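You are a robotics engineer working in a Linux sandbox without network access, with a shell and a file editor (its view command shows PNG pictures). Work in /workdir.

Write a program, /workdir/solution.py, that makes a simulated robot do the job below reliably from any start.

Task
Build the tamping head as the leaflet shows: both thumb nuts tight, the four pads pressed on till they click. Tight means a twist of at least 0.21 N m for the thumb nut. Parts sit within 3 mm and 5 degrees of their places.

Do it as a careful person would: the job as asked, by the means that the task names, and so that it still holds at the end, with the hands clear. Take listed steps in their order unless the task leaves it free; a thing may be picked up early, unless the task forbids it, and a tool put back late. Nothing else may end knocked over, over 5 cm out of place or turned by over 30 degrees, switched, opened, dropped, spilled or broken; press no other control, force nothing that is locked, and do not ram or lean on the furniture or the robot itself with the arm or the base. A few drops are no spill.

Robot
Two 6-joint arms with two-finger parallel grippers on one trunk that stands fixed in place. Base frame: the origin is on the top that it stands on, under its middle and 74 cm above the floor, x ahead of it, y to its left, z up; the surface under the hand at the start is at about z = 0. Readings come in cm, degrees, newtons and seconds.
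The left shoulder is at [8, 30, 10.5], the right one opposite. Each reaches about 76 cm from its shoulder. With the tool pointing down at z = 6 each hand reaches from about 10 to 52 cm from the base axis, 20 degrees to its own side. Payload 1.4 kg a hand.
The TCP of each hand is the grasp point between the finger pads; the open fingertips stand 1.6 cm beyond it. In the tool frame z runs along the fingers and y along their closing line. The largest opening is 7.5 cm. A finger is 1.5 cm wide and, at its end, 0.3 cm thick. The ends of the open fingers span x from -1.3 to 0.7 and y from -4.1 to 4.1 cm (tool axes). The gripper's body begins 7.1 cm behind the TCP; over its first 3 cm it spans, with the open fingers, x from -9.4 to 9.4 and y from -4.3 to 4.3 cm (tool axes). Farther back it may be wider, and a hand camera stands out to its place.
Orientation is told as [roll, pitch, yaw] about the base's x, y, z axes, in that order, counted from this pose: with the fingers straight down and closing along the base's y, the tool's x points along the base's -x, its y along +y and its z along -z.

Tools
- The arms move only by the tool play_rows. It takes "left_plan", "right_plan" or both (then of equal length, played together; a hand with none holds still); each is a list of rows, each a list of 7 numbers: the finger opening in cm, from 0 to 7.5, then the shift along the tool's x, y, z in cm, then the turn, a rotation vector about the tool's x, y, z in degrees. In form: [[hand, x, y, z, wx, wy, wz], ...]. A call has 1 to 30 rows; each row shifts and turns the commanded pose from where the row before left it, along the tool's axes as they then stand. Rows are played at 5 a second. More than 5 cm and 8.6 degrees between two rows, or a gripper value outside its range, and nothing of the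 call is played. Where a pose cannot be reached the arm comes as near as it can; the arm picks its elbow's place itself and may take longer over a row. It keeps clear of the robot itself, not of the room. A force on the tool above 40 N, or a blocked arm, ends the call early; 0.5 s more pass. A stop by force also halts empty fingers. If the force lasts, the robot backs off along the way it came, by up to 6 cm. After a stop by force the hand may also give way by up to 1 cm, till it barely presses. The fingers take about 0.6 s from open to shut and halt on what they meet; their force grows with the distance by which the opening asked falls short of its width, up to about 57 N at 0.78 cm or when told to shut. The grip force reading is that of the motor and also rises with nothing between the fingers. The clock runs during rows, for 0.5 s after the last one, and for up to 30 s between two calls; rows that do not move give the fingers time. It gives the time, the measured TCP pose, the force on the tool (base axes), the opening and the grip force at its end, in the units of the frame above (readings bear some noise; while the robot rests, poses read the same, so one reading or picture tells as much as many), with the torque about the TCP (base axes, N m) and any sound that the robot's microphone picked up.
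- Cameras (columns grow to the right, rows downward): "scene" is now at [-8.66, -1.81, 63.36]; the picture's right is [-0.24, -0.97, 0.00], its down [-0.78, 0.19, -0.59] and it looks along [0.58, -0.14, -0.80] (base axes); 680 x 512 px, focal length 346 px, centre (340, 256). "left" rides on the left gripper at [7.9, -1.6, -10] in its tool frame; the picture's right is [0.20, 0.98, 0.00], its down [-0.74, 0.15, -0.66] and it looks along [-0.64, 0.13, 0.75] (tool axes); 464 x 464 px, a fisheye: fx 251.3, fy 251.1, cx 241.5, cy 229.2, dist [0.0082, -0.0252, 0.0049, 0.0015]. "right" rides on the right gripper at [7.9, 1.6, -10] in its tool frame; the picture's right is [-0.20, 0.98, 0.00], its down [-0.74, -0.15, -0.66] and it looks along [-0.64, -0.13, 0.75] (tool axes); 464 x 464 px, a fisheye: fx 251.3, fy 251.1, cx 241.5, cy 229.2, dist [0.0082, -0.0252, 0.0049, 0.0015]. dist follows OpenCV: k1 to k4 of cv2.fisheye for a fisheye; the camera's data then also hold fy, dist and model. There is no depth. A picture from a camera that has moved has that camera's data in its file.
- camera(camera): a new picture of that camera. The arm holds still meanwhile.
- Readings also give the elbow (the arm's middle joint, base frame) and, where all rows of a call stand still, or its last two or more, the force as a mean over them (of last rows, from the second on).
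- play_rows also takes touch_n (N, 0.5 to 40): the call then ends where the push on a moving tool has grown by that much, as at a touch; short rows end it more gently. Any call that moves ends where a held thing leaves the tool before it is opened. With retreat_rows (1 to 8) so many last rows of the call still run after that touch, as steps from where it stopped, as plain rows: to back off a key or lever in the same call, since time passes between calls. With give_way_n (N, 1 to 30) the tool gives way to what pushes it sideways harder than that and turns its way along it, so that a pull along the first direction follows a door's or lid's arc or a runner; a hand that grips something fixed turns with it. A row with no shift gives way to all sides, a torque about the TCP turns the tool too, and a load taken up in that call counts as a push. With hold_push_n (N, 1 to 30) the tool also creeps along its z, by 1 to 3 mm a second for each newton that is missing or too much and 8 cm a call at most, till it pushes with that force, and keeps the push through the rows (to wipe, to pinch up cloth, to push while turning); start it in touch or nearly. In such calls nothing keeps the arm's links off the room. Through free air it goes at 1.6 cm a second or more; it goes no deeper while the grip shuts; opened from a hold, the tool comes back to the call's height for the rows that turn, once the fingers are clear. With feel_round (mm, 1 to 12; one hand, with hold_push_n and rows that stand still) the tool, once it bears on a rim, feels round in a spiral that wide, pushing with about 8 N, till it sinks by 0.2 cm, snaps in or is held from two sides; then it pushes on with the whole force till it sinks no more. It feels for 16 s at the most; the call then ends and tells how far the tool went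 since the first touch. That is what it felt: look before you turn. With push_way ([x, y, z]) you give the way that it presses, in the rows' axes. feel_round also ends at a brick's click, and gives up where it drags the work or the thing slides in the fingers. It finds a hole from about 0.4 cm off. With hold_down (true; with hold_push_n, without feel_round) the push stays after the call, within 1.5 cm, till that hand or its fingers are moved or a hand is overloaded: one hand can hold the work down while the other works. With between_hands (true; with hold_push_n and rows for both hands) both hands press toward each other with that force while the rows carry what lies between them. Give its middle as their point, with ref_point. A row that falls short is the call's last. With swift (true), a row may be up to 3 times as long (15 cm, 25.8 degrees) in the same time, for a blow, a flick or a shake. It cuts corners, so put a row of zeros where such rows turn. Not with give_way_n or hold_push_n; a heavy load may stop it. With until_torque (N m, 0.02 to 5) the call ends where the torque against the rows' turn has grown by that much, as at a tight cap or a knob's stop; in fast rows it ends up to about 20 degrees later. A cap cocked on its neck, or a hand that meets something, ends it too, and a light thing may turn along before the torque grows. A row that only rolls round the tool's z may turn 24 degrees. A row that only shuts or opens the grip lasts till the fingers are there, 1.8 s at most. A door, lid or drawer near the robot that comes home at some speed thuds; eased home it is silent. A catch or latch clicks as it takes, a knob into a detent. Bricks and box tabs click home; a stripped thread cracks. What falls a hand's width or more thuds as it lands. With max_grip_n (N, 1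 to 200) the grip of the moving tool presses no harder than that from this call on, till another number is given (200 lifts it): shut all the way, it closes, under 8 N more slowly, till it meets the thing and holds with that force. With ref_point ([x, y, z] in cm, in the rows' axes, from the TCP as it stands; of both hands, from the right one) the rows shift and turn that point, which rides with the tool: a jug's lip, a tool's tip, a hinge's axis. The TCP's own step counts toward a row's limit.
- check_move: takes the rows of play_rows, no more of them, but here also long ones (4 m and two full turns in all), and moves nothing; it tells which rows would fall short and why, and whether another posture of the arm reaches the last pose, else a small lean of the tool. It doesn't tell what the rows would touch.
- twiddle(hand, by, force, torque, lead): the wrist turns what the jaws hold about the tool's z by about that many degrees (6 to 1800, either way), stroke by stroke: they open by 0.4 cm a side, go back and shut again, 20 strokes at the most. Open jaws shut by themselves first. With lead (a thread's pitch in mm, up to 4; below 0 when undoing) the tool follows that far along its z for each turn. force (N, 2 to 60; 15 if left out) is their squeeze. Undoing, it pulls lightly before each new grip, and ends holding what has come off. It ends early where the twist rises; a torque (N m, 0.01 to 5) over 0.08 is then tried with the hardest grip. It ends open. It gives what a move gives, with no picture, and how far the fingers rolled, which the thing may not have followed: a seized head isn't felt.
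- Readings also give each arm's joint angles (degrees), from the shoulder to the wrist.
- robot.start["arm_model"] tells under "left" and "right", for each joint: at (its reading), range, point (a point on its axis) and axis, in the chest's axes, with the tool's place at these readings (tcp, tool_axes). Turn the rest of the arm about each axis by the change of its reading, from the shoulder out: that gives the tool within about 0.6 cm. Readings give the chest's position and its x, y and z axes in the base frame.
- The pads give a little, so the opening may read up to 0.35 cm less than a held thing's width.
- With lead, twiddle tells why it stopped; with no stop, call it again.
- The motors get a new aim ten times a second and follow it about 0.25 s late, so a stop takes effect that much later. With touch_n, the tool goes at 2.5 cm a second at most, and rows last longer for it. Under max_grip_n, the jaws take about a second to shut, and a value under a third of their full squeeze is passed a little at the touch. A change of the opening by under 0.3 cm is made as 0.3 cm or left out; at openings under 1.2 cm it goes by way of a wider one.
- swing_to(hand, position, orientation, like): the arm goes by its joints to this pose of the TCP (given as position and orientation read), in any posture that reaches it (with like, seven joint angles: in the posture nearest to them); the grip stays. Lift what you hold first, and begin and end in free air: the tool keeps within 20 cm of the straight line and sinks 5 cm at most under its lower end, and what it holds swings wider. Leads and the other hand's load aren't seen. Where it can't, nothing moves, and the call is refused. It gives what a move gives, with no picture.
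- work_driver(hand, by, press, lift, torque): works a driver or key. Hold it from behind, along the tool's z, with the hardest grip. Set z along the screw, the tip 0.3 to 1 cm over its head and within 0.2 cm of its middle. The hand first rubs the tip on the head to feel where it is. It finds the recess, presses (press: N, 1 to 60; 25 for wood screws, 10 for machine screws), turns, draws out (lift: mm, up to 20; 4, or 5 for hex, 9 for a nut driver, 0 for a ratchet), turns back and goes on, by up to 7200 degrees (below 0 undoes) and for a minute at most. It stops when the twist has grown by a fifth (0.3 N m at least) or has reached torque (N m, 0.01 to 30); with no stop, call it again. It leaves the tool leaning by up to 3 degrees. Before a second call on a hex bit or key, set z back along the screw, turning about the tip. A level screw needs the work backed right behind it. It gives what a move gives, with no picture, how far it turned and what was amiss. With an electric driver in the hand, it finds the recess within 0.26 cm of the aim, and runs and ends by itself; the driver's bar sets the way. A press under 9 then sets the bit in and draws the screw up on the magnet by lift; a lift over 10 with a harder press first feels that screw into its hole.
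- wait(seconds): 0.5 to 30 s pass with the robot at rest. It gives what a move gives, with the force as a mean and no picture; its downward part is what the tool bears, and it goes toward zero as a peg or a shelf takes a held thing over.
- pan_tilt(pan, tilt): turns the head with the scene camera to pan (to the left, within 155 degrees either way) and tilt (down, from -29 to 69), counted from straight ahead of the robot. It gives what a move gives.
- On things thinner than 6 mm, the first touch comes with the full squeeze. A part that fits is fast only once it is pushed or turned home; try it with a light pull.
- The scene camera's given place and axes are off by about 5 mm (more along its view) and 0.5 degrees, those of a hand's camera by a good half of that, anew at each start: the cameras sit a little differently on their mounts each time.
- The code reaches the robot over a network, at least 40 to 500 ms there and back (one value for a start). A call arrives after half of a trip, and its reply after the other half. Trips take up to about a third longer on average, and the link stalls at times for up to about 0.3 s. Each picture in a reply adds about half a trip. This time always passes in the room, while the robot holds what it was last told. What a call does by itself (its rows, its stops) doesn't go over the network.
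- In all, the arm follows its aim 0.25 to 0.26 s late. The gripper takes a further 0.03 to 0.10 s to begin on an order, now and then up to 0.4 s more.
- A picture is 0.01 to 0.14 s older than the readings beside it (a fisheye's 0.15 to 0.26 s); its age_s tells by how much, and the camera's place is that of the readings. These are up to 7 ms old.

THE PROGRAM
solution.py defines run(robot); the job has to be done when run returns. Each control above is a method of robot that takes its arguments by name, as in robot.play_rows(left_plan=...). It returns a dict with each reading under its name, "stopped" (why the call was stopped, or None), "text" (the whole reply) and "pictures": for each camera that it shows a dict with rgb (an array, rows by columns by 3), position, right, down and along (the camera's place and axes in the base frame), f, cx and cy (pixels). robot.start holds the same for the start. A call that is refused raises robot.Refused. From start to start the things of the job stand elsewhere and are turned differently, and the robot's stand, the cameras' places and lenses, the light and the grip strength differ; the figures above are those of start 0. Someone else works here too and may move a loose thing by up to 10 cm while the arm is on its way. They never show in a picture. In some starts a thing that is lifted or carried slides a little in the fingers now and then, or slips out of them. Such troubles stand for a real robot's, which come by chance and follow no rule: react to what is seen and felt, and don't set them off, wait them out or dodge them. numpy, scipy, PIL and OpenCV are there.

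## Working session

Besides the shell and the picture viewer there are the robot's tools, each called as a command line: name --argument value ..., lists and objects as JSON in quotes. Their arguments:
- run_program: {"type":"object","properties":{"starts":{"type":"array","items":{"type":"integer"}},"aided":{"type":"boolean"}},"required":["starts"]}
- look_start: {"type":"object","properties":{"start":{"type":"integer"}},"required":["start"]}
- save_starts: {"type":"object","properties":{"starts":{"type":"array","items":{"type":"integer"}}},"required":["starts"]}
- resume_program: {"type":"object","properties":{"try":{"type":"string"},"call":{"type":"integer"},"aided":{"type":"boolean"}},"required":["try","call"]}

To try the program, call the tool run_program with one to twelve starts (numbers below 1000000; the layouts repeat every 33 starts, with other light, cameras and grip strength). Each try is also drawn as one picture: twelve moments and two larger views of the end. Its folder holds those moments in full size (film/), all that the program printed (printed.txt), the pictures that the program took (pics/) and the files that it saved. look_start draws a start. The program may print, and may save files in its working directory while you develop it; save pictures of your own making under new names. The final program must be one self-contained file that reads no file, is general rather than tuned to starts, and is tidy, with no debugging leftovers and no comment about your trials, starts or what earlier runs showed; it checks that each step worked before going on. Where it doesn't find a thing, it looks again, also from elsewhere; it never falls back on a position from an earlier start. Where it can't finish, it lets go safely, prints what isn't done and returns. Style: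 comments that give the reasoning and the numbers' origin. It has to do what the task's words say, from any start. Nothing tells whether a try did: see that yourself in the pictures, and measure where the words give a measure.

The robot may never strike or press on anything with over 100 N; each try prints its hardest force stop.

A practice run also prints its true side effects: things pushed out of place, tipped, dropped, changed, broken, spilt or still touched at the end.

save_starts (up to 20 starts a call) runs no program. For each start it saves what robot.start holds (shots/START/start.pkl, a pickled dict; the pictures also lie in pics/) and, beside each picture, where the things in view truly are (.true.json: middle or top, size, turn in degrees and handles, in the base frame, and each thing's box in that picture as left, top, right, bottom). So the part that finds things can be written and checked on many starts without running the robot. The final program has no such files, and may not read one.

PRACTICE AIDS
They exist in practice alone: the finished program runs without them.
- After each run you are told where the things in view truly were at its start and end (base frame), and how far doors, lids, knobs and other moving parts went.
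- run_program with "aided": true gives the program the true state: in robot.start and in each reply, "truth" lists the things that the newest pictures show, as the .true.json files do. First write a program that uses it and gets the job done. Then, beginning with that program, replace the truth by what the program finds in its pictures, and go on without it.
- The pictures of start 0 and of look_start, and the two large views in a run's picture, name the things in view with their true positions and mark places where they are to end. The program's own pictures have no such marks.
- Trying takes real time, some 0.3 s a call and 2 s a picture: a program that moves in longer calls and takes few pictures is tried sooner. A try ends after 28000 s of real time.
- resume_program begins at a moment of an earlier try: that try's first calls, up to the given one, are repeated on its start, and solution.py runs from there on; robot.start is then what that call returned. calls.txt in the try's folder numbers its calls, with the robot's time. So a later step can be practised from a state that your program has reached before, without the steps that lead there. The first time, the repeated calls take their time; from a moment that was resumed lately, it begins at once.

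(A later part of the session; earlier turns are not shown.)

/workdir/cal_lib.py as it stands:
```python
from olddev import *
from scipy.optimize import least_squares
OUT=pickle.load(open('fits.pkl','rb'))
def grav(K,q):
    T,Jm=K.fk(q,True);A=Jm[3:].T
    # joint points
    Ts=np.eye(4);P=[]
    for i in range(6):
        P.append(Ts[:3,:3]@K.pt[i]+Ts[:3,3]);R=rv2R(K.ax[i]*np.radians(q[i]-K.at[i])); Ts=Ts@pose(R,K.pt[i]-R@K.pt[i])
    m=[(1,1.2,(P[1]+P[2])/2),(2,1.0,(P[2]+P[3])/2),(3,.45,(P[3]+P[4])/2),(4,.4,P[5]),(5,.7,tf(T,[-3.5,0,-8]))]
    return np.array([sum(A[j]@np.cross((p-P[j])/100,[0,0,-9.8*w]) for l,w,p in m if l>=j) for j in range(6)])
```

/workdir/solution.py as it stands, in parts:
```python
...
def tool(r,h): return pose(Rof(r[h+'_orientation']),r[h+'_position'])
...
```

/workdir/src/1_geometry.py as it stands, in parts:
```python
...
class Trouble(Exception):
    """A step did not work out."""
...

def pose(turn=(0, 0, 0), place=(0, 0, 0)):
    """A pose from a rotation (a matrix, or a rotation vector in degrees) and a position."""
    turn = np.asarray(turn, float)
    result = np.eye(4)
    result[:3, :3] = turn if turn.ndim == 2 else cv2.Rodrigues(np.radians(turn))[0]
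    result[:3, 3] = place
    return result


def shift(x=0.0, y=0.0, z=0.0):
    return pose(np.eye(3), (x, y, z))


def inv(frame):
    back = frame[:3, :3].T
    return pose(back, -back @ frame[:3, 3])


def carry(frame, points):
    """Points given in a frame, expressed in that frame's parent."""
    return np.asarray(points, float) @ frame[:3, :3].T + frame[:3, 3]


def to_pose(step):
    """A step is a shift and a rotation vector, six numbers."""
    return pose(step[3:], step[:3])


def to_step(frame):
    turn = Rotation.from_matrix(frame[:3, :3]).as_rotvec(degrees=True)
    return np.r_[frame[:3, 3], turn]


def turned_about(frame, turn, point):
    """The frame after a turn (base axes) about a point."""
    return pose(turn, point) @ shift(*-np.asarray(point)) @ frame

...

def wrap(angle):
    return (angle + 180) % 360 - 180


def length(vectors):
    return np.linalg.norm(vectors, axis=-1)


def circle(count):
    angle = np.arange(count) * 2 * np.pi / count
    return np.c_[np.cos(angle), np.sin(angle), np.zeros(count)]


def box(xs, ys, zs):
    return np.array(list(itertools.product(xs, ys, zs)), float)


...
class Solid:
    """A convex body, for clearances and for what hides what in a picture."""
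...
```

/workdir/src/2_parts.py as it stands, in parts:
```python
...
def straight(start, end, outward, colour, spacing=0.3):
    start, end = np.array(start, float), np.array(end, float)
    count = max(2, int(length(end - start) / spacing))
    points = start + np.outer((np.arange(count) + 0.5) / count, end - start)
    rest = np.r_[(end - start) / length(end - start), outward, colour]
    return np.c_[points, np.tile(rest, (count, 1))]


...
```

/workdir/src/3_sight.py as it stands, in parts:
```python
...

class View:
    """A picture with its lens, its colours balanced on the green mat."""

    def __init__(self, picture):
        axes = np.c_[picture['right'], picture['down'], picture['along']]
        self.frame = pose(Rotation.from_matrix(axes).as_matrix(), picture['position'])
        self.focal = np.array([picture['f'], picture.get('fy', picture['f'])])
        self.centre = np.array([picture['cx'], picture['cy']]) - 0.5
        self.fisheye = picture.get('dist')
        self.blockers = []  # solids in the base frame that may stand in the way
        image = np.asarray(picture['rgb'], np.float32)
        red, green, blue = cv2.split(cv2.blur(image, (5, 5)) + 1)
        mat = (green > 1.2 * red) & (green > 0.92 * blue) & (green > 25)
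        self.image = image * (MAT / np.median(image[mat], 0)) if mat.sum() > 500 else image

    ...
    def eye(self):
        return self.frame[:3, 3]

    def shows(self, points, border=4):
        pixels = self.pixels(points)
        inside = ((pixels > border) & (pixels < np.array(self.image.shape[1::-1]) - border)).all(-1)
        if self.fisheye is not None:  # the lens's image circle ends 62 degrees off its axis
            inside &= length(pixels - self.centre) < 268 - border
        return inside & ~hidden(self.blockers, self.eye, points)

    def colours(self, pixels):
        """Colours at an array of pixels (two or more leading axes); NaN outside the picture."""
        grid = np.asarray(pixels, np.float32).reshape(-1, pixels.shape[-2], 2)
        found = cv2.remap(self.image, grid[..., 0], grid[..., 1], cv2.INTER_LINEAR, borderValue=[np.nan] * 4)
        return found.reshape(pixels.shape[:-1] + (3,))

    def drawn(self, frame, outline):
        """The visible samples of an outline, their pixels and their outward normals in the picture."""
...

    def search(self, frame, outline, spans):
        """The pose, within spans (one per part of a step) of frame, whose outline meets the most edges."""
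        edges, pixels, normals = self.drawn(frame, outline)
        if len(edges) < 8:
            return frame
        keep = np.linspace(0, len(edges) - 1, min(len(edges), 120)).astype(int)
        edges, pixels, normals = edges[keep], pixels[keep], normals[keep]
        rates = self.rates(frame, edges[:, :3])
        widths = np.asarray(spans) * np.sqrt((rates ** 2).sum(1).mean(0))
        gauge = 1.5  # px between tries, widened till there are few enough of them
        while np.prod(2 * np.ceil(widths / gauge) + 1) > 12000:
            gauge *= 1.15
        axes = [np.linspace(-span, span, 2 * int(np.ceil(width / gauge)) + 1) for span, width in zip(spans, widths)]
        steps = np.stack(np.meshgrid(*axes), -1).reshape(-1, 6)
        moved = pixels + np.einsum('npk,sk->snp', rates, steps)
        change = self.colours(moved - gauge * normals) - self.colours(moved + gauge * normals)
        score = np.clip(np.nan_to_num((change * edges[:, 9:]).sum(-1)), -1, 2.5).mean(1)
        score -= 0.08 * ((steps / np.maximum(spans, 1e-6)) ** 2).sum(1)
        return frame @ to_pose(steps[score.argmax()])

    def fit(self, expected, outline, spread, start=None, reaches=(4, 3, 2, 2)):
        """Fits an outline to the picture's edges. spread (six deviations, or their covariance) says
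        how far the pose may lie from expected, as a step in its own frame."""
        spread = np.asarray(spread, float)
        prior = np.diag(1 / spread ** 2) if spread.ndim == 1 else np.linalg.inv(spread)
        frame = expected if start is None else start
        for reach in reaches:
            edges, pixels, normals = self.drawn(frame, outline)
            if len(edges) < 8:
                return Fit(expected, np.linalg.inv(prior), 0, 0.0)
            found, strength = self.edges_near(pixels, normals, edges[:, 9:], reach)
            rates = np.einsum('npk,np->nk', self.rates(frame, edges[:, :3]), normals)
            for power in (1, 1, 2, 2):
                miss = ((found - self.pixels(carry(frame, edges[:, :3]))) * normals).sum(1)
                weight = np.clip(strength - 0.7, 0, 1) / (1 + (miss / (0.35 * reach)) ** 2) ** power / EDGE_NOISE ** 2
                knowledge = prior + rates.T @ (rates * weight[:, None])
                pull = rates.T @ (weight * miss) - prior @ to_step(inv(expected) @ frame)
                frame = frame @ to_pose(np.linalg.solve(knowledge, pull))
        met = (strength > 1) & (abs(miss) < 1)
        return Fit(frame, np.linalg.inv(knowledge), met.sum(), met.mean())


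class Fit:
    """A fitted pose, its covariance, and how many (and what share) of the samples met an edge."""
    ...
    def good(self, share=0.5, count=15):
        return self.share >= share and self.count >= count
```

View /workdir/start0/pics/000_scene.png

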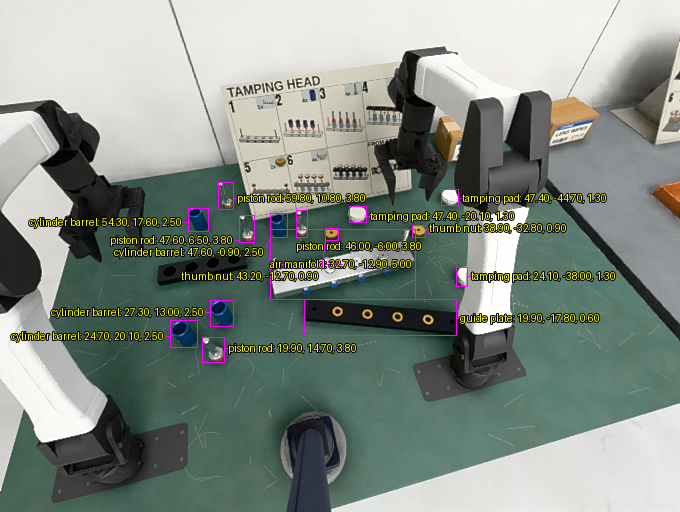

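```bash
cd /workdir && python - <<'EOF'
import re
p='src/1_geometry.py';s=open(p).read()
a=s.index('def pose(');b=s.index('def to_pose(')
s=s[:a]+'''def pose(turn=(0, 0, 0), place=(0, 0, 0)):
    """A pose from a rotation vector in degrees, or poses from rotation matrices, and a position."""
    turn = np.asarray(turn, float)
    if turn.ndim == 1:
        turn = cv2.Rodrigues(np.radians(turn))[0]
    result = np.zeros(np.broadcast_shapes(turn.shape[:-2], np.shape(place)[:-1]) + (4, 4))
    result[..., :3, :3], result[..., :3, 3], result[..., 3, 3] = turn, place, 1
    return result


def shift(x=0.0, y=0.0, z=0.0):
    return pose(np.eye(3), (x, y, z))


def turns(axis, angles):
    """Rotation matrices about one axis."""
    skew, angles = np.cross(np.eye(3), axis), np.radians(angles)[..., None, None]
    return np.eye(3) + np.sin(angles) * skew + (1 - np.cos(angles)) * (skew @ skew)


def rotated(turn, vectors):
    return np.einsum('...ij,...j->...i', turn, vectors)


def inv(frame):
    back = np.swapaxes(frame[..., :3, :3], -1, -2)
    return pose(back, -rotated(back, frame[..., :3, 3]))


def carry(frame, points):
    """Points given in a frame (or in each of many), expressed in that frame's parent."""
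    origin = frame[:3, 3] if frame.ndim == 2 else frame[..., None, :3, 3]
    return np.asarray(points, float) @ np.swapaxes(frame[..., :3, :3], -1, -2) + origin


'''+s[b:]
s=s.replace('''    turn = Rotation.from_matrix(frame[:3, :3]).as_rotvec(degrees=True)
    return np.r_[frame[:3, 3], turn]
''','''    turn = Rotation.from_matrix(frame[..., :3, :3]).as_rotvec(degrees=True)
    return np.concatenate([frame[..., :3, 3], turn], -1)


def squared_up(axes):
    """The rotation nearest to three axes that were read with rounding."""
    return Rotation.from_matrix(np.transpose(axes)).as_matrix()
''')
s=s.replace('''def wrap(angle):''','''def angle_about(axis, start, end):
    """The turn about an axis that takes one direction to the side of another."""
    along = (start * axis).sum(-1) * (end * axis).sum(-1)
    return np.degrees(np.arctan2((np.cross(start, end) * axis).sum(-1), (start * end).sum(-1) - along))


def wrap(angle):''')
s=s.replace('''def circle(count):''','''def unit(vectors):
    return vectors / (length(vectors)[..., None] + 1e-12)


def circle(count):''')
open(p,'w').write(s)
p='src/3_sight.py';s=open(p).read()
s=s.replace('''        axes = np.c_[picture['right'], picture['down'], picture['along']]
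        self.frame = pose(Rotation.from_matrix(axes).as_matrix(), picture['position'])
''','''        self.frame = pose(squared_up([picture['right'], picture['down'], picture['along']]), picture['position'])
''')
open(p,'w').write(s)
EOF
cat > src/4_linkage.py <<'EOF'


# ---------------------------------------------------------------------------- the arm's build

class Linkage:
    """One arm's kinematics: a swivel, three parallel pitch joints, a sideways tilt and a roll.
    Every method takes one posture or an array of them."""

    def __init__(self, start, side):
        model = start['arm_model'][side]
        chest = pose(squared_up(start['chest axes']), start['chest position'])
        self.moving = [i for i, (low, high) in enumerate(model['range']) if high > low]
        self.rest = np.array(model['at'])[self.moving]
        self.low, self.high = np.array(model['range'])[self.moving].T
        self.points = carry(chest, np.array(model['point'])[self.moving])
        self.axes = unit(np.array(model['axis'])[self.moving] @ chest[:3, :3].T)
        self.tool = chest @ pose(squared_up(model['tool_axes']), model['tcp'])
        # The axes of the last two joints meet in the wrist.
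        self.wrist = self.points[5] + self.axes[5] * ((self.points[4] - self.points[5]) @ self.axes[5])

    def link(self, joint, angles):
        turn = turns(self.axes[joint], angles)
        return pose(turn, self.points[joint] - turn @ self.points[joint])

    def links(self, joints):
        """How each link is moved from where the model has it."""
        angles = np.moveaxis(joints - self.rest, -1, 0)
        return list(itertools.accumulate((self.link(i, angles[i]) for i in range(6)), np.matmul))

    def place(self, joints):
        return self.links(joints)[-1] @ self.tool

    def hinges(self, joints):
        """A point on each joint's axis, and the axes."""
        links = np.stack(self.links(joints), -3)
        return rotated(links[..., :3, :3], self.points) + links[..., :3, 3], rotated(links[..., :3, :3], self.axes)

    def levers(self, joints, point):
        """The cm that a point riding with the tool moves for a radian of each joint."""
        points, axes = self.hinges(joints)
        return np.cross(axes, point[..., None, :] - points)

    def loads(self, joints):
        """The weight's torque on each joint (N m), taking some 10 N at the elbow, the wrist and the hand."""
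        points, axes = self.hinges(joints)
        hand = (self.place(joints) @ shift(-3.5, 0, -8))[..., :3, 3]
        total = 0
        for last, weight, point in ((1, 11, points[..., 2, :]), (2, 9, points[..., 3, :]), (5, 11, hand)):
            sink = -np.cross(axes, point[..., None, :] - points)[..., 2] / 100
            total = total + weight * sink * (np.arange(6) <= last)
        return total

    def solve(self, tool):
        """The joint angles for a tool pose, with the elbow up; NaN where it is too far."""
        pitch, (shoulder, elbow, knuckle) = self.axes[1], self.points[1:4]
        moved = tool @ inv(self.tool)
        wrist = rotated(moved[..., :3, :3], self.wrist) + moved[..., :3, 3]
        swivel = angle_about(self.axes[0], np.cross(pitch, Z), wrist - self.points[0])
        moved = self.link(0, -swivel) @ moved
        wrist = rotated(moved[..., :3, :3], self.wrist) + moved[..., :3, 3]
        pointing = rotated(moved[..., :3, :3], self.axes[5])
        at_rest = angle_about(self.axes[4], pitch, self.axes[5])
        tilt = np.sign(at_rest) * np.degrees(np.arccos(np.clip(pointing @ pitch, -1, 1))) - at_rest
        total = angle_about(pitch, turns(self.axes[4], tilt) @ self.axes[5], pointing)
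        reach = wrist + turns(pitch, total) @ (knuckle - self.wrist) - shoulder
        upper, fore = elbow - shoulder, knuckle - elbow
        cosine = (length(reach) ** 2 - upper @ upper - fore @ fore) / (2 * length(upper) * length(fore))
        bend = np.degrees(np.arccos(np.where(abs(cosine) <= 1, cosine, np.nan))) - angle_about(pitch, upper, fore)
        lift = angle_about(pitch, upper + turns(pitch, bend) @ fore, reach)
        unrolled = turns(pitch, total) @ turns(self.axes[4], tilt)
        roll = angle_about(pointing, unrolled @ self.tool[:3, 0], moved[..., :3, :3] @ self.tool[:3, 0])
        joints = self.rest + np.stack([swivel, lift, bend, total - lift - bend, tilt, roll], -1)
        middle = (self.low + self.high) / 2
        return middle + wrap(joints - middle)

    def leeway(self, joints):
        """Degrees to the nearest end of a joint's range. A nearly straight elbow and a tool that
        points nearly sideways are singular, so those ranges count as shorter."""
        spare = np.minimum(joints - self.low - (0, 0, 10, 0, 25, 0), self.high - joints - (0, 0, 0, 0, 25, 0))
        return np.nan_to_num(spare.min(-1), nan=-90)


# A finger by its depth along the tool's z: its back edge (x) and its thickness. It is cranked
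# and pointed; its front edge is straight.
FINGER = np.array([(1.65, -0.4, 0.3), (0.9, -0.9, 0.4), (0.1, -1.6, 0.6), (-0.9, -2.4, 0.9), (-1.9, -3.2, 1.2),
                   (-3.0, -4.0, 1.6), (-4.3, -5.2, 2.3), (-5.8, -6.5, 2.8)])
FINGER_FRONT = 0.7
PINCH = np.array([-0.1, 0.0, 0.9])  # the middle of the fingertips' faces


def finger_solids(opening):
    return [Solid([(x, side * (opening / 2 + y), z) for z, back, thick in rows
                   for x in (back, FINGER_FRONT) for y in (0, thick)])
            for side in (1, -1) for rows in (FINGER[:4] + np.outer([1, 0, 0, 0], (0.2, 0, 0)), FINGER[3:])]


def hand_balls(opening, eye):
    """The hand as balls (x, y, z, radius) in the tool's frame; those of the body have 0.5 cm to spare."""
    fingers = [(x, side * (opening + thick) / 2, z, thick / 2 + 0.05) for z, back, thick in FINGER for side in (1, -1)
               for x in np.linspace(back + thick / 2, FINGER_FRONT - thick / 4, 2 + int(-back / max(thick, 0.8)))]
    rails = np.c_[box((-7.9, -5.2, -2.5, 0), (-5.5, -2.8, 0, 2.8, 5.5), [-8.8]), np.full(20, 2.2)]
    motor = [(-4.4, 0, -12.5, 4.0), (-4.4, 0, -16.5, 4.5)]
    camera = [(*eye + (0.3, 0, -1), 2.8), (2.5, eye[1] / 2, -10.5, 2.0), (5, eye[1], -11, 2.0)]
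    return np.vstack([fingers, rails, motor, camera])


def arm_balls(linkage, joints):
    """The upper arm, the forearm and the wrist as balls: their centres and radii."""
    points = linkage.hinges(joints)[0]
    shares = [(1, 0.5, 5.5), (1, 0.75, 5.5), (1, 1, 6), (2, 0.25, 5.5), (2, 0.5, 5), (2, 0.75, 5), (2, 1, 5), (3, 1, 3.5)]
    centres = [points[..., i, :] * (1 - share) + points[..., i + 1, :] * share for i, share, _ in shares]
    return np.stack(centres, -2), np.array(shares)[:, 2]
EOF
cat > t.py <<'EOF'
from dev import *
s=pickle.load(open('shots/3/start.pkl','rb'))
rng=np.random.default_rng(0)
for side in('left','right'):
    L=Linkage(s,side)
    q=rng.uniform([-120,-30,15,-85,30,-115],[120,100,150,85,150,115],(5000,6))
    t=time.time();T=L.place(q);t1=time.time();r=L.solve(T);print(t1-t,time.time()-t1)
    w=L.hinges(q)[0][:,3]-L.points[0];ok=length(w[:,:2])>12
    e=abs(r-q).max(1);print(np.nanpercentile(e[ok],[50,90,99]),np.isnan(e).mean(), L.loads(L.rest), L.solve(L.tool)-L.rest)
    print(np.nanpercentile(abs(L.place(np.nan_to_num(r))-T)[:,:3,3].max(1)[ok],[50,90,99]))
    for q in ([0,-20,100,20,90,0],[0,-45,135,-20,90,0],[0,0,70,70,90,0],[0,10,60,70,90,0],[0,-35,115,60,90,0]):
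        T=L.place(np.array(q,float));print(q,T[:3,3],T[:3,2],L.hinges(np.array(q,float))[0][2:4].ravel())
    print(L.low,L.high)
print(len(hand_balls(7.5,np.array([7.9,1.6,-10]))))
EOF
python t.py; timeout 500 python t2.py 2>&1 | tail -26
```

```text
0.011590003967285156 0.007232189178466797
[  0.01   0.03 179.98] 0.0008 [ 0.    8.36  4.93 -0.11  0.01 -0.  ] [-0.01  0.   -0.    0.    0.   -0.01]
[0. 0. 0.]
[0, -20, 100, 20, 90, 0] [44.96 30.01 36.97] [ 0.98 -0.   -0.17] [-1.02 30.01 35.31 22.07 30.   45.47]
[0, -45, 135, -20, 90, 0] [37.92 30.01 39.25] [ 0.94 -0.    0.34] [-10.66  30.01  29.17  13.84  30.    35.16]
[0, 0, 70, 70, 90, 0] [41.06 30.01 29.69] [ 0.64 -0.   -0.77] [ 8.01 30.   36.9  28.98 30.   50.92]
[0, 10, 60, 70, 90, 0] [45.64 30.01 29.29] [ 0.64 -0.   -0.77] [12.59 30.   36.5  33.57 30.   50.52]
[0, -35, 115, 60, 90, 0] [28.03 30.01 21.05] [ 0.64 -0.   -0.77] [-7.14 30.01 32.13 15.95 30.   42.29]
[-148.  -88.    2.  -88.    2. -118.] [173. 118. 175.  88. 178. 118.]
0.004842042922973633 0.006361961364746094
[  0.01   0.03 180.  ] 0.0008 [ 0.    5.51  4.94 -0.11  0.01 -0.  ] [-0.  0. -0.  0.  0. -0.]
[0. 0. 0.]
[0, -20, 100, 20, 90, 0] [ 44.96 -29.99  36.97] [ 0.98  0.   -0.17] [ -1.02 -29.99  35.31  22.06 -29.98  45.47]
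[0, -45, 135, -20, 90, 0] [ 37.92 -29.99  39.26] [0.94 0.   0.34] [-10.66 -29.99  29.17  13.84 -29.98  35.17]
[0, 0, 70, 70, 90, 0] [ 41.05 -29.99  29.69] [ 0.64  0.   -0.77] [  8.01 -29.99  36.9   28.98 -29.98  50.92]
[0, 10, 60, 70, 90, 0] [ 45.64 -29.99  29.29] [ 0.64  0.   -0.77] [ 12.59 -29.99  36.5   33.56 -29.98  50.52]
[0, -35, 115, 60, 90, 0] [ 28.03 -29.99  21.06] [ 0.64  0.   -0.77] [ -7.14 -29.99  32.13  15.95 -29.98  42.29]
[-148.  -88.    2.  -88.    2. -118.] [173. 118. 175.  88. 178. 118.]
83
5 left chi 1.38 pos [0.05 0.05 0.07] rot [0.4  0.26 0.15]
   off [ 1.05 -2.03 -0.12 -2.53  0.22 -0.56] comp [ 0.    0.15  0.26 -0.34  0.12  0.  ] back [-0.15 -0.05 -0.03 -0.06 -0.1  -0.08] 
   tot [ 1.05 -0.68  1.33 -2.77  0.22 -0.56] mount [-0.25  0.07  0.37] [0.09 0.17 0.23] M [ 0.06  0.05 -0.16  0.04]
5 right chi 1.32 pos [0.04 0.05 0.09] rot [0.49 0.33 0.18]
   off [ 0.05  4.35 -1.28  1.32  0.78 -2.99] comp [ 0.   -0.24 -0.15 -0.42 -0.21 -0.  ] back [-0.17 -0.09 -0.03 -0.03 -0.08 -0.05] 
   tot [ 0.05  2.79 -2.13  1.05  0.78 -2.99] mount [ 0.11 -0.13 -0.41] [-0.35  0.04 -0.05] M [ 0.04 -0.04  0.23 -0.01]
10 left chi 1.65 pos [0.08 0.07 0.1 ] rot [0.52 0.27 0.13]
   off [-0.32 -2.08  1.12 -1.52 -1.63  1.54] comp [-0.    0.14  0.02  0.14  0.36  0.  ] back [-0.16 -0.04 -0.02  0.   -0.07 -0.05] 
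   tot [-0.32 -1.06  1.23 -1.43 -1.63  1.54] mount [-0.18  0.14 -0.11] [0.17 0.54 0.5 ] M [0.09 0.06 0.08 0.02]
10 right chi 1.36 pos [0.05 0.05 0.1 ] rot [0.4  0.3  0.15]
   off [-1.64  2.82 -1.04  1.79 -0.88  3.26] comp [ 0.   -0.11  0.05 -0.6   0.2  -0.  ] back [-0.14 -0.06 -0.   -0.01 -0.06 -0.04] 
   tot [-1.64  2.02 -0.75  1.44 -0.88  3.26] mount [0.06 0.17 0.12] [-0.62 -0.17 -0.12] M [-0.01 -0.04 -1.27  0.01]
20 left chi 1.54 pos [0.07 0.04 0.07] rot [0.51 0.17 0.11]
   off [ 0.83 -3.11  0.4  -1.53  0.78  2.64] comp [-0.    0.17  0.16  0.27  0.37  0.  ] back [-0.18 -0.04 -0.03 -0.03 -0.1  -0.09] 
   tot [ 0.83 -1.79  1.3  -1.34  0.78  2.64] mount [-0.    0.08 -0.01] [0.17 0.21 0.15] M [0.08 0.07 0.2  0.02]
20 right chi 1.34 pos [0.06 0.06 0.1 ] rot [0.52 0.26 0.18]
   off [-0.26  2.05 -1.82  1.06  0.81  0.87] comp [ 0.   -0.05  0.15 -0.25 -0.18 -0.  ] back [-0.19 -0.07 -0.03 -0.03 -0.09 -0.05] 
   tot [-0.26  1.68 -0.95  0.89  0.81  0.87] mount [-0.14 -0.35 -0.14] [-0.34 -0.04  0.01] M [ 0.03 -0.03 -0.29 -0.03]
30 left chi 1.46 pos [0.05 0.04 0.05] rot [0.38 0.27 0.2 ]
   off [-1.11  0.27 -2.81  1.61 -0.72  0.11] comp [-0.    0.06  0.41  0.09 -0.5   0.  ] back [-0.2  -0.04 -0.02 -0.01 -0.08 -0.08] 
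   tot [-1.11  0.77 -0.51  1.67 -0.73  0.11] mount [-0.05  0.15  0.55] [0.43 0.31 0.28] M [-0.03 -0.02  0.31  0.02]
30 right chi 1.41 pos [0.06 0.05 0.09] rot [0.45 0.47 0.29]
   off [ 0.08  1.6  -0.34 -0.36 -0.65  0.43] comp [ 0.   -0.03 -0.06 -0.25  0.48  0.  ] back [-0.18 -0.06 -0.04 -0.03 -0.12 -0.07] 
   tot [ 0.08  1.38 -0.67 -0.51 -0.65  0.43] mount [-0.37  0.03 -0.69] [-0.39  0.04  0.14] M [-0.04  0.05 -0.01 -0.02]
46
```

```bash
cd /workdir && ls src && python - <<'EOF'
import pickle,numpy as np
for s in (0,3,17):
    st=pickle.load(open(f'shots/{s}/start.pkl','rb'))
    print(s,st['left_position'],st['right_position'],st['left_orientation'],st['chest position'])
L=pickle.load(open('runs/006_start5/log.pkl','rb'))
print(L['shots'][0].keys(),len(L['shots']),L['shots'][0]['pic'].keys())
print(L['logs']['left'][3][2]['text'])
EOF
cat runs/009_start0/calls.txt | cut -c1-220 | head -20; cat runs/009_start0/printed.txt | cut -c1-400 | tail -12
```

```text
1_geometry.py
2_parts.py
3_sight.py
4_linkage.py
0 [39.82, 29.32, 11.75] [39.77, -29.43, 12.49] [-0.8, 0.1, 0.1] [0.01, -0.01, 10.5]
3 [39.7, 29.37, 12.16] [30.52, -29.53, 12.71] [-0.6, 0.3, 0.3] [0.01, 0.01, 10.5]
17 [30.58, 29.37, 12.19] [39.84, -29.38, 12.7] [-0.8, 0.1, 0.1] [-0.01, 0.0, 10.51]
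dict_keys(['h', 'pic', 'q', 'c', 'T', 'tag', 'gap', 'truth']) 56 dict_keys(['position', 'right', 'down', 'along', 'f', 'cx', 'cy', 'fy', 'dist', 'model', 'age_s', 'rgb'])
time: 15.3
left_position: [34.67, -3.86, 16.67]
left_orientation: [16.6, -11.7, -107.5]
left_contact_force: [-3.0, 4.2, -3.8]
left_mean force: [-3.48, 5.65, -3.53]
left_wrist_torque: [-0.1, -0.02, -0.01]
left_finger_gap: 7.51
left_gripper_force: 0.1
left_joint angles: [54.6, 27.2, 0.0, 62.5, 70.1, 91.0, -51.4]
left_elbow: [14.17, 18.5, 34.0]
right_position: [22.18, -42.25, 23.68]
right_orientation: [-0.4, -29.7, -37.2]
right_contact_force: [1.2, 0.7, -1.1]
right_mean force: [1.26, 0.62, -1.01]
right_wrist_torque: [-0.08, -0.05, -0.02]
right_finger_gap: 7.51
right_gripper_force: 0.0
right_joint angles: [-36.7, -26.2, 0.0, 100.2, 76.4, 90.6, 0.4]
right_elbow: [-1.79, -24.19, 34.19]
left joints allow a turn about the tool's z of: [60.0, -180.0]
chest position: [0.0, -0.01, 10.5]
chest axes: [[1.0, 0.0, 0.0], [0.0, 1.0, 0.0], [0.0, 0.0, 1.0]]
head pan, tilt: [5.3, 55.9]
1 1.1 s swing_to
2 3.0 s play_rows
3 5.3 s play_rows
4 7.2 s play_rows
5 9.0 s play_rows
6 10.9 s play_rows
7 12.6 s play_rows
8 14.5 s play_rows
9 16.3 s play_rows
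10 18.0 s play_rows
11 19.9 s play_rows
12 21.2 s play_rows
-3 p [ 36.06 -40.72   1.31] e [ 0.67  6.24  4.42 -9.35 -0.63  1.45] F [-13.08, 1.54, 36.41] tau [-0.8  -9.34 -5.56  0.95  0.52 -0.28]
-3 p [ 36.08 -40.56   1.34] e [ 0.94  6.12  4.46 -8.72 -2.7   2.26] F [-13.06, 0.43, 36.41] tau [-1.07 -9.35 -5.72  0.8   0.83 -0.41]
!! stopped in row 3 (right hand): the force on the tool passed its limit at 44 N (the readings are from after the stop); the commanded pose is now the measured one ['stopped in row 3 (right hand): the force on the tool passed its limit at 44 N (the readings are from after the stop); the commanded pose is now the measured one']
Traceback (most recent call last):
  File "solution.py", line 129, in run
    print(z,'p',a.T[:3,3],'e',a.c-a.q,'F',r['right_mean force'],'tau',Jm.T@np.r_[r['right_mean force'],r['right_wrist_torque']])
                                          ~^^^^^^^^^^^^^^^^^^^^
KeyError: 'right_mean force'
```

```bash
cd /workdir && python - <<'EOF'
p='src/3_sight.py';s=open(p).read()
a=s.index('    def search(');b=s.index('        prior = np.diag(1 / spread')
c=s.index('        frame = expected if start is None')
s=s[:a]+'''    def search(self, frame, outline, spread):
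        """Coarse to fine, the pose whose outline meets the most edges. spread is the covariance
        of the step, in its own frame, that takes frame to the true pose."""
        root, reach, strayed = np.linalg.cholesky(spread), np.inf, np.zeros(6)
        while reach > 2.3:
            edges, pixels, normals = self.drawn(frame, outline)
            if len(edges) < 8:
                break
            keep = np.linspace(0, len(edges) - 1, min(len(edges), 120)).astype(int)
            edges, pixels, normals = edges[keep], pixels[keep], normals[keep]
            rates = self.rates(frame, edges[:, :3]) @ root
            squares, axes = np.linalg.eigh(np.einsum('npk,npl->kl', rates, rates) / len(edges))
            sizes = np.sqrt(np.maximum(squares, 1e-9))  # px for one deviation along each axis
            widths = np.minimum(3 * sizes, reach)
            gauge = 1.5  # half the px between tries, widened till there are few enough of them
            while np.prod(2 * np.round(widths / gauge / 2) + 1) > 15000:
                gauge *= 1.1
            counts = np.round(widths / gauge / 2)
            grid = np.meshgrid(*(np.arange(-n, n + 1) * 2 * gauge / size for n, size in zip(counts, sizes)))
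            steps = np.stack(grid, -1).reshape(-1, 6) @ axes.T
            moved = pixels + (steps @ rates.reshape(-1, 6).T).reshape(len(steps), -1, 2)
            change = self.colours(moved - 1.3 * gauge * normals) - self.colours(moved + 1.3 * gauge * normals)
            score = np.clip(np.nan_to_num(np.einsum('snc,nc->sn', change, edges[:, 9:])), -1, 2.5).mean(1)
            best = steps[np.argmax(score - 0.012 * ((strayed + steps) ** 2).sum(1))]
            frame, strayed, reach = frame @ to_pose(root @ best), strayed + best, min(reach / 2, 3 * gauge) * (gauge > 1.5)
        return frame

    def find(self, expected, outline, spread):
        return self.fit(expected, outline, spread, self.search(expected, outline, spread), (6, 4, 3, 2, 2))

    def fit(self, expected, outline, spread, start=None, reaches=(4, 3, 2, 2)):
        """Fits an outline to the picture's edges, held towards expected by spread."""
        prior = np.linalg.inv(spread)
'''+s[c:]
s=s.replace("return Fit(expected, np.linalg.inv(prior), 0, 0.0)","return Fit(expected, spread, 0, 0.0)")
s=s.replace('''

class View:''','''

def deviations(*sizes):
    return np.diag(np.square(sizes))


class View:''')
open(p,'w').write(s)
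EOF
cat > src/5_arm.py <<'EOF'


# ---------------------------------------------------------------------------- moving an arm

# As measured on the joints, in degrees: how far friction lets each trail its command, and how
# far its link trails the motor through play in the gears.
BAND = np.array([0.38, 0.95, 0.9, 0.8, 0.65, 0.55])
SLACK = np.array([0.17, 0.06, 0.03, 0.03, 0.09, 0.06])
STIFFNESS = np.radians([80, 80, 80, 10, 10, 10])  # N m for each degree of lag
USUAL_LOADS = np.array([0, 7, 4.5, 0, 0, 0])
WIDE_OPEN = 7.5

# What is unknown of an arm, with its spread: each joint's offset (degrees), its change with the
# joint's load (degrees for each N m), and the step from the camera's stated mount to its true one.
ARM_SPREAD = [2.0] * 6 + [0.01, 0.2, 0.25, 0.45, 0.4, 0.01] + [0.25, 0.25, 0.4, 0.35, 0.35, 0.35]


class Arm:
    """Joint angles are true ones, as far as known, unless they are called reading or command."""

    def __init__(self, robot, side, errors):
        self.robot, self.side, self.errors = robot, side, errors
        self.linkage = Linkage(robot.start, side)
        self.band = np.array([BAND, BAND])  # for falling and for rising angles
        self.opening, self.held, self.command = WIDE_OPEN, None, None
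        self.read(robot.start)
        self.stated_mount = inv(self.linkage.place(self.reading)) @ View(robot.start['pictures'][side]).frame

    def read(self, reply):
        self.reply = reply
        turn = Rotation.from_euler('xyz', reply[self.side + '_orientation'], degrees=True).as_matrix() @ DOWN
        told = np.array(reply[self.side + '_joint angles'])[self.linkage.moving]
        # The pose is read to finer steps than the joint angles.
        finer = self.linkage.solve(pose(turn, reply[self.side + '_position']))
        self.reading = finer if abs(finer - told).max() < 1 else told
        self.gap = reply[self.side + '_finger_gap']
        if self.command is None or 'commanded pose is now the measured' in reply['text']:
            self.command = self.reading

    def error(self, joints, errors=None):
        errors = self.errors if errors is None else errors
        return errors[..., :6] + errors[..., 6:12] * (self.linkage.loads(joints) - USUAL_LOADS)

    @property
    def pull(self):
        """For each joint, the way it was last pulled, from -1 to 1."""
        return np.clip((self.command - self.reading) / 0.3, -1, 1)

    @property
    def joints(self):
        return self.reading + self.error(self.reading) - SLACK * self.pull

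    @property
    def tool(self):
        return self.linkage.place(self.joints)

    @property
    def mount(self):
        return self.stated_mount @ to_pose(self.errors[12:])

    def balls(self, joints, opening, held=None):
        """Arm, hand and load as balls: centres for each posture, and radii."""
        hand = hand_balls(opening, self.mount[:3, 3])
        if held is not None:
            hand = np.vstack([hand, np.c_[carry(held.frame, held.kind.balls[:, :3]), held.kind.balls[:, 3]]])
        centres, radii = arm_balls(self.linkage, joints)
        return np.concatenate([carry(self.linkage.place(joints), hand[:, :3]), centres], -2), np.r_[hand[:, 3], radii]

    def anchor(self):
        """Rows count from the commanded pose, which no reading tells; a swing sets it."""
        self.command = self.reading
        tool = self.linkage.place(self.command)
        orientation = Rotation.from_matrix(tool[:3, :3] @ DOWN).as_euler('xyz', degrees=True)
        self.read(self.robot.swing_to(hand=self.side, position=tool[:3, 3].tolist(), orientation=orientation.tolist()))

    def play(self, commands, **options):
        """Plays joint commands, one a row or split where that is too long. Tells whether all were played."""
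        path = [self.command]
        for command in commands:
            ends = np.array([path[-1], command])
            for count in itertools.count(1):
                tools = self.linkage.place(np.linspace(*ends, count + 1))
                steps = to_step(inv(tools[:-1]) @ tools[1:])
                if length(steps[:, :3]).max() < 4 and length(steps[:, 3:]).max() < 8.3:
                    break
            path.extend(np.linspace(*ends, count + 1)[1:])
        tools = self.linkage.place(np.array(path))
        rows = np.c_[np.full(len(path) - 1, self.opening), to_step(inv(tools[:-1]) @ tools[1:])]
        for first in range(0, len(rows), 30):
            reply = self.robot.play_rows(**{self.side + '_plan': rows[first:first + 30].tolist()}, **options)
            self.command = path[min(first + 30, len(rows))]
            self.read(reply)
            if reply['stopped'] or 'out of reach' in reply['text']:
                if self.command is not self.reading:
                    self.anchor()
                return False
        return True

    def lead(self, path):
        """Commands that lead each joint by what it trails. A joint that need not move is left be."""
        at, way, command, commands = self.joints, np.sign(self.pull), self.command, []
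        for goal, error in zip(path, self.error(np.array(path) - self.errors[:6])):
            moves = (abs(goal - at) > 0.1) | ((goal - at) * way > 0)
            way, at = np.where(moves, np.sign(goal - at), way), np.where(moves, goal, at)
            ahead = np.where(way > 0, self.band[1], self.band[0]) + SLACK
            command = np.where(moves, goal - error + way * ahead, command)
            commands.append(command)
        return commands

    def follow(self, path, **options):
        return self.play(self.lead(list(path) + [path[-1]] * 2), **options)

    def line(self, goal, pace, start=None):
        """Postures along the straight line to a tool pose, pace cm (or twice as many degrees) apart."""
        start = self.tool if start is None else start
        step = to_step(inv(start) @ goal)
        count = int(max(length(step[:3]), length(step[3:]) / 2) / pace) + 1
        path = self.linkage.solve(np.array([start @ to_pose(step * (i + 1) / count) for i in range(count)]))
        if self.linkage.leeway(path - self.errors[:6]).min() < 0.5:
            raise Trouble('a straight move is out of reach')
        return path

    def glide(self, goal, pace=1.0, **options):
        return self.follow(self.line(goal, pace), **options)

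    def come_down(self, goal, height, free=True):
        """Comes down on a tool pose from a height. A joint sticks and slips when it starts, so each
        gets a run-up of a degree and then stops within a tenth. In free air that is also used to
        learn how far the joints trail."""
        heights = height * np.linspace(1, 0, 8) ** 1.3
        path = self.linkage.solve(pose(np.eye(3), np.outer(heights, Z)) @ goal)
        if self.linkage.leeway(path - self.errors[:6]).min() < 0.5:
            raise Trouble('a place is out of reach')
        travel = path[-1] - path[0]
        way = np.where(abs(travel) > 0.15, np.sign(travel), np.where(self.pull < 0, -1, 1))
        path -= np.outer(np.linspace(1, -0.2, 8).clip(0), way * np.maximum(1 - abs(travel), 0))
        done = self.follow([*self.line(self.linkage.place(path[0]), 1.0), path[0], *path])
        if done and free:
            rising, each = (way > 0).astype(int), np.arange(6)
            trail = np.clip((self.command - self.reading) * way, 0.4 * BAND, 1.7 * BAND)
            self.band[rising, each] += 0.4 * (trail - self.band[rising, each])
        return done

    def set_opening(self, opening, **options):
        self.opening = opening
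        self.play([self.command] * 2, **options)

    def bearing(self, point, force):
        """The command that makes the tool, as it stands, bear with a force on a point."""
        torques = self.linkage.levers(self.joints, point) @ force / 100
        return self.reading + torques / STIFFNESS + BAND * np.clip(torques / STIFFNESS / BAND, -1, 1)
EOF
cat > src/6_belief.py <<'EOF'


# ---------------------------------------------------------------------------- calibration

def finger_outline(side, opening):
    """The fingers' edges as the hand's camera sees them against the mat, on the tool's plane x = 0.4."""
    near = [(3.17, -2.91), (3.48, 0.16), (3.71, 1.35), (3.95, 1.7), (4.08, 1.52), (4.45, -0.56), (4.55, -1.07),
            (5.32, -2.92)]
    far = [(-5.37, -2.71), (-4.66, -1.0), (-4.16, 1.77), (-3.87, 1.57), (-3.69, 1.27), (-3.18, 0.17), (-2.63, -1.91),
           (-2.42, -2.81)]
    edges = []
    for corners in near, far:
        points = np.c_[np.full(8, 0.4), corners]
        points[:, 1] -= np.sign(points[:, 1]) * (WIDE_OPEN - opening) / 2
        edges += [straight(a, b, np.cross(X, unit(b - a)), DARK, 0.2) for a, b in zip(points, points[1:])]
    mirror = (1, 1, 1) if side == 'right' else (1, -1, 1)
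    return np.vstack(edges) * np.r_[mirror * 3, 1, 1, 1]


# What the arm's model leaves unexplained from one posture to the next, as a step of the camera.
UNEXPLAINED = deviations(0.05, 0.05, 0.05, 0.12, 0.12, 0.12)


class Calibration:
    """A Kalman filter over the manifold's pose and the errors of both arms."""

    def __init__(self, robot):
        self.state = np.zeros(6 + 2 * 18)
        self.spread = deviations(*[1e-3] * 6, *ARM_SPREAD * 2)
        self.parts = {'left': slice(6, 24), 'right': slice(24, 42)}
        self.arms = [Arm(robot, side, self.state[part]) for side, part in self.parts.items()]
        self.manifold = np.eye(4)

    def loosen(self, distance, angle):
        """The manifold may have slid on the mat by about so much."""
        self.spread[:6, :6] += deviations(distance, distance, 0, 0, 0, angle)

    def rates(self, arm, frame, in_hand=False):
        """How a thing seems to step, in its own frame, with each unknown of the arm that sees it."""
        errors = np.eye(18) * 1e-3
        joints = arm.joints + arm.error(arm.reading, errors) * (not in_hand)
        cameras = arm.linkage.place(joints) @ arm.mount @ np.array([to_pose(step) for step in errors[:, 12:]])
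        rates = np.zeros((6, len(self.state)))
        rates[:, self.parts[arm.side]] = to_step(inv(frame) @ arm.tool @ arm.mount @ inv(cameras) @ frame).T / 1e-3
        return rates

    def doubt(self, arm, frame, rates, in_hand=False):
        """The covariance of where a thing seems to be."""
        camera = inv(frame) @ arm.tool @ arm.mount
        lever = to_step(camera @ np.array([to_pose(step) for step in np.eye(6) * 1e-3]) @ inv(camera)).T / 1e-3
        return rates @ self.spread @ rates.T + lever @ UNEXPLAINED @ lever.T * (0.1 if in_hand else 1)

    def learn(self, expected, fit, rates, doubt):
        gain = self.spread @ rates.T @ np.linalg.inv(doubt)
        self.state += gain @ to_step(inv(expected) @ fit.frame)
        self.spread -= gain @ (doubt - fit.covariance) @ gain.T
        self.spread = (self.spread + self.spread.T) / 2
        self.manifold = self.manifold @ to_pose(self.state[:6])
        self.state[:6] = 0

    def sight_fingers(self, arm, view):
        """The open fingers in the picture tell how the camera sits on the hand."""
        tool, blockers, view.blockers = arm.tool, view.blockers, []
        rates = self.rates(arm, tool, True)
        doubt = self.doubt(arm, tool, rates, True) + deviations(0.04, 0.03, 0.04, 0.3, 0.3, 0.3)
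        fit = view.find(tool, lambda eye: finger_outline(arm.side, arm.gap), doubt)
        view.blockers = blockers
        if fit.good(0.6):
            self.learn(tool, fit, rates, doubt)
            view.frame = arm.tool @ arm.mount
        return fit.good(0.6)

    def sight_manifold(self, arm, view, outline):
        """Learns from the manifold in the picture, and returns its pose as seen from this posture, or None."""
        rates = self.rates(arm, self.manifold)
        rates[:, :6] = np.eye(6)
        doubt = self.doubt(arm, self.manifold, rates)
        fit = view.find(self.manifold, outline, doubt)
        if not fit.good(0.55, 40):
            return None
        seen = inv(view.frame) @ fit.frame
        self.learn(self.manifold, fit, rates, doubt)
        view.frame = arm.tool @ arm.mount
        return view.frame @ seen

    def sight(self, arm, view, frame, outline, spread, in_hand=False):
        """Fits a thing that lies within spread of frame."""
        return view.find(frame, outline, spread + self.doubt(arm, frame, self.rates(arm, frame, in_hand), in_hand))
EOF
cat > t.py <<'EOF'
from dev import *
class R: pass
bad=[]
for s in (5,10,20,30):
    L=pickle.load(open(f'runs/006_start{s}/log.pkl','rb'));r=R();r.start=L['start']
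    tr=[t for t in json.load(open(f'shots/{s}/pics/000_scene.true.json'))['things'] if t['name']=='air manifold'][0]
    M=pose((0,0,tr['yaw']),(*tr['centre'][:2],0))
    def setup():
        C=Calibration(r);C.manifold=M@pose((0,0,.7),(.5,-.4,0));C.loosen(.7,1);return C
    def view(C,sh):
        a=C.arms[sh['h']=='right'];a.reading=sh['q'];a.command=sh['c'];a.gap=7.5
        v=View(sh['pic']);v.frame=a.tool@a.mount;v.blockers=[x.at(a.tool) for x in finger_solids(7.5)];return a,v
    C=setup();t=time.time();res=[];seen=set();ref=[]
    for i,sh in enumerate(L['shots']):
        a,v=view(C,sh)
        if a.side not in seen and C.sight_fingers(a,v): seen.add(a.side);print('fingers',i,a.errors[12:])
        pre=inv(v.frame)@C.manifold
        f=C.sight_manifold(a,v,manifold_outline)
        ref.append(None if f is None else inv(v.frame)@f)
        if f is None: print('miss',i);continue
        res.append(to_step(inv(pre)@inv(v.frame)@f))
    res=np.array(res);print(s,'t/view %.2f'%((time.time()-t)/56),'M err',to_step(inv(M)@C.manifold),'\n innov first',res[:6,:3].round(2).tolist(),'\n innov late',res[np.r_[8:26,36:len(res)]].std(0))
    for a in C.arms: print(a.errors)
    # cold starts
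    n=[0,0,0]
    for i,sh in enumerate(L['shots']):
        C=setup();a,v=view(C,sh);whole=v.shows(carry(C.manifold,box((-15.5,15.5),(0,),(2.4,))),25).all()
        if not whole or ref[i] is None: continue
        f=C.sight_manifold(a,v,manifold_outline)
        k=1 if f is None else 0 if length(to_step(inv(ref[i])@inv(v.frame)@f)[:3])<.6 else 2
        n[k]+=1
    print('cold ok/miss/wrong',n)
EOF
python t.py
```

```text
fingers 0 [-0.04 -0.06  0.24 -0.06 -0.19 -0.1 ]
fingers 28 [ 0.09 -0.28  0.24  0.1   0.36 -0.13]
5 t/view 0.04 M err [ 0.73  0.3   0.   -0.   -0.   -1.03] 
 innov first [[-1.62, 0.28, -0.03], [-0.23, 0.11, 0.01], [-0.1, 0.09, -0.03], [-0.02, 0.05, -0.01], [0.06, 0.02, 0.06], [-0.07, -0.03, -0.04]] 
 innov late [0.04 0.03 0.03 0.05 0.05 0.05]
[ 1.4   0.59 -0.79 -2.57  0.25 -0.88  0.    0.07  0.4  -0.27  0.01  0.   -0.15  0.04  0.28  0.22 -0.03  0.29]
[-0.97  0.64 -0.9   1.01  0.98 -2.66  0.   -0.05  0.12 -0.11 -0.15 -0.    0.13 -0.39  0.19 -0.19  0.18 -0.35]
cold ok/miss/wrong [24, 0, 0]
fingers 0 [ 0.03  0.09 -0.2   0.    0.08  0.15]
fingers 28 [ 0.01  0.05  0.73 -0.11  0.16 -0.02]
10 t/view 0.04 M err [ 0.61 -0.32  0.   -0.    0.   -1.23] 
 innov first [[-1.24, 0.94, -0.17], [-0.25, 0.12, 0.05], [-0.05, 0.02, 0.01], [-0.03, 0.03, -0.01], [0.13, -0.0, 0.01], [0.06, -0.06, -0.08]] 
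 innov late [0.06 0.09 0.06 0.11 0.08 0.1 ]
[ 0.85 -0.74  0.79 -1.53 -1.36  1.61 -0.    0.12  0.01  0.17  0.09  0.   -0.11  0.12 -0.16  0.01  0.34  0.64]
[-1.49 -0.88  1.68  1.28 -0.27  3.31 -0.    0.14  0.12 -0.19  0.19  0.    0.03 -0.05  0.71 -0.51  0.11 -0.07]
cold ok/miss/wrong [18, 0, 0]
fingers 0 [ 0.1   0.22 -0.31 -0.09  0.13  0.03]
fingers 28 [-0.06 -0.38  0.28  0.06 -0.05  0.  ]
20 t/view 0.04 M err [ 0.59  0.16  0.   -0.    0.   -0.71] 
 innov first [[-1.32, 0.71, -0.27], [-0.12, -0.0, 0.03], [-0.06, -0.02, 0.03], [-0.02, 0.01, 0.0], [0.07, 0.03, 0.01], [-0.09, -0.09, -0.05]] 
 innov late [0.05 0.07 0.05 0.08 0.07 0.08]
[ 1.17 -0.8   0.65 -2.05  0.46  2.25 -0.    0.12  0.12  0.07  0.12  0.    0.02  0.24 -0.29 -0.06  0.21  0.32]
[-0.67 -0.25  0.6   0.53  1.22  0.68 -0.    0.13  0.08  0.15  0.06  0.   -0.07 -0.53  0.24 -0.47  0.1   0.  ]
cold ok/miss/wrong [19, 0, 0]
fingers 0 [ 0.08  0.16  0.36 -0.04  0.31 -0.05]
fingers 28 [-0.2  -0.19 -0.05  0.05 -0.34  0.22]
30 t/view 0.04 M err [-0.18  0.02  0.   -0.    0.    0.45] 
 innov first [[0.51, 0.34, 0.94], [0.08, 0.19, -0.09], [-0.0, -0.02, -0.0], [-0.01, 0.03, 0.0], [0.03, 0.01, -0.0], [-0.03, 0.04, -0.02]] 
 innov late [0.05 0.04 0.04 0.06 0.09 0.07]
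[-1.19  0.58 -0.18  1.29 -0.63  0.02  0.    0.06  0.28 -0.11 -0.14  0.    0.02  0.25  0.39  0.41  0.37  0.19]
[ 0.45  0.36 -0.79 -0.1  -0.52  0.09 -0.    0.09  0.24  0.05  0.01  0.   -0.25 -0.29 -0.12 -0.32 -0.1   0.23]
cold ok/miss/wrong [24, 0, 0]
```

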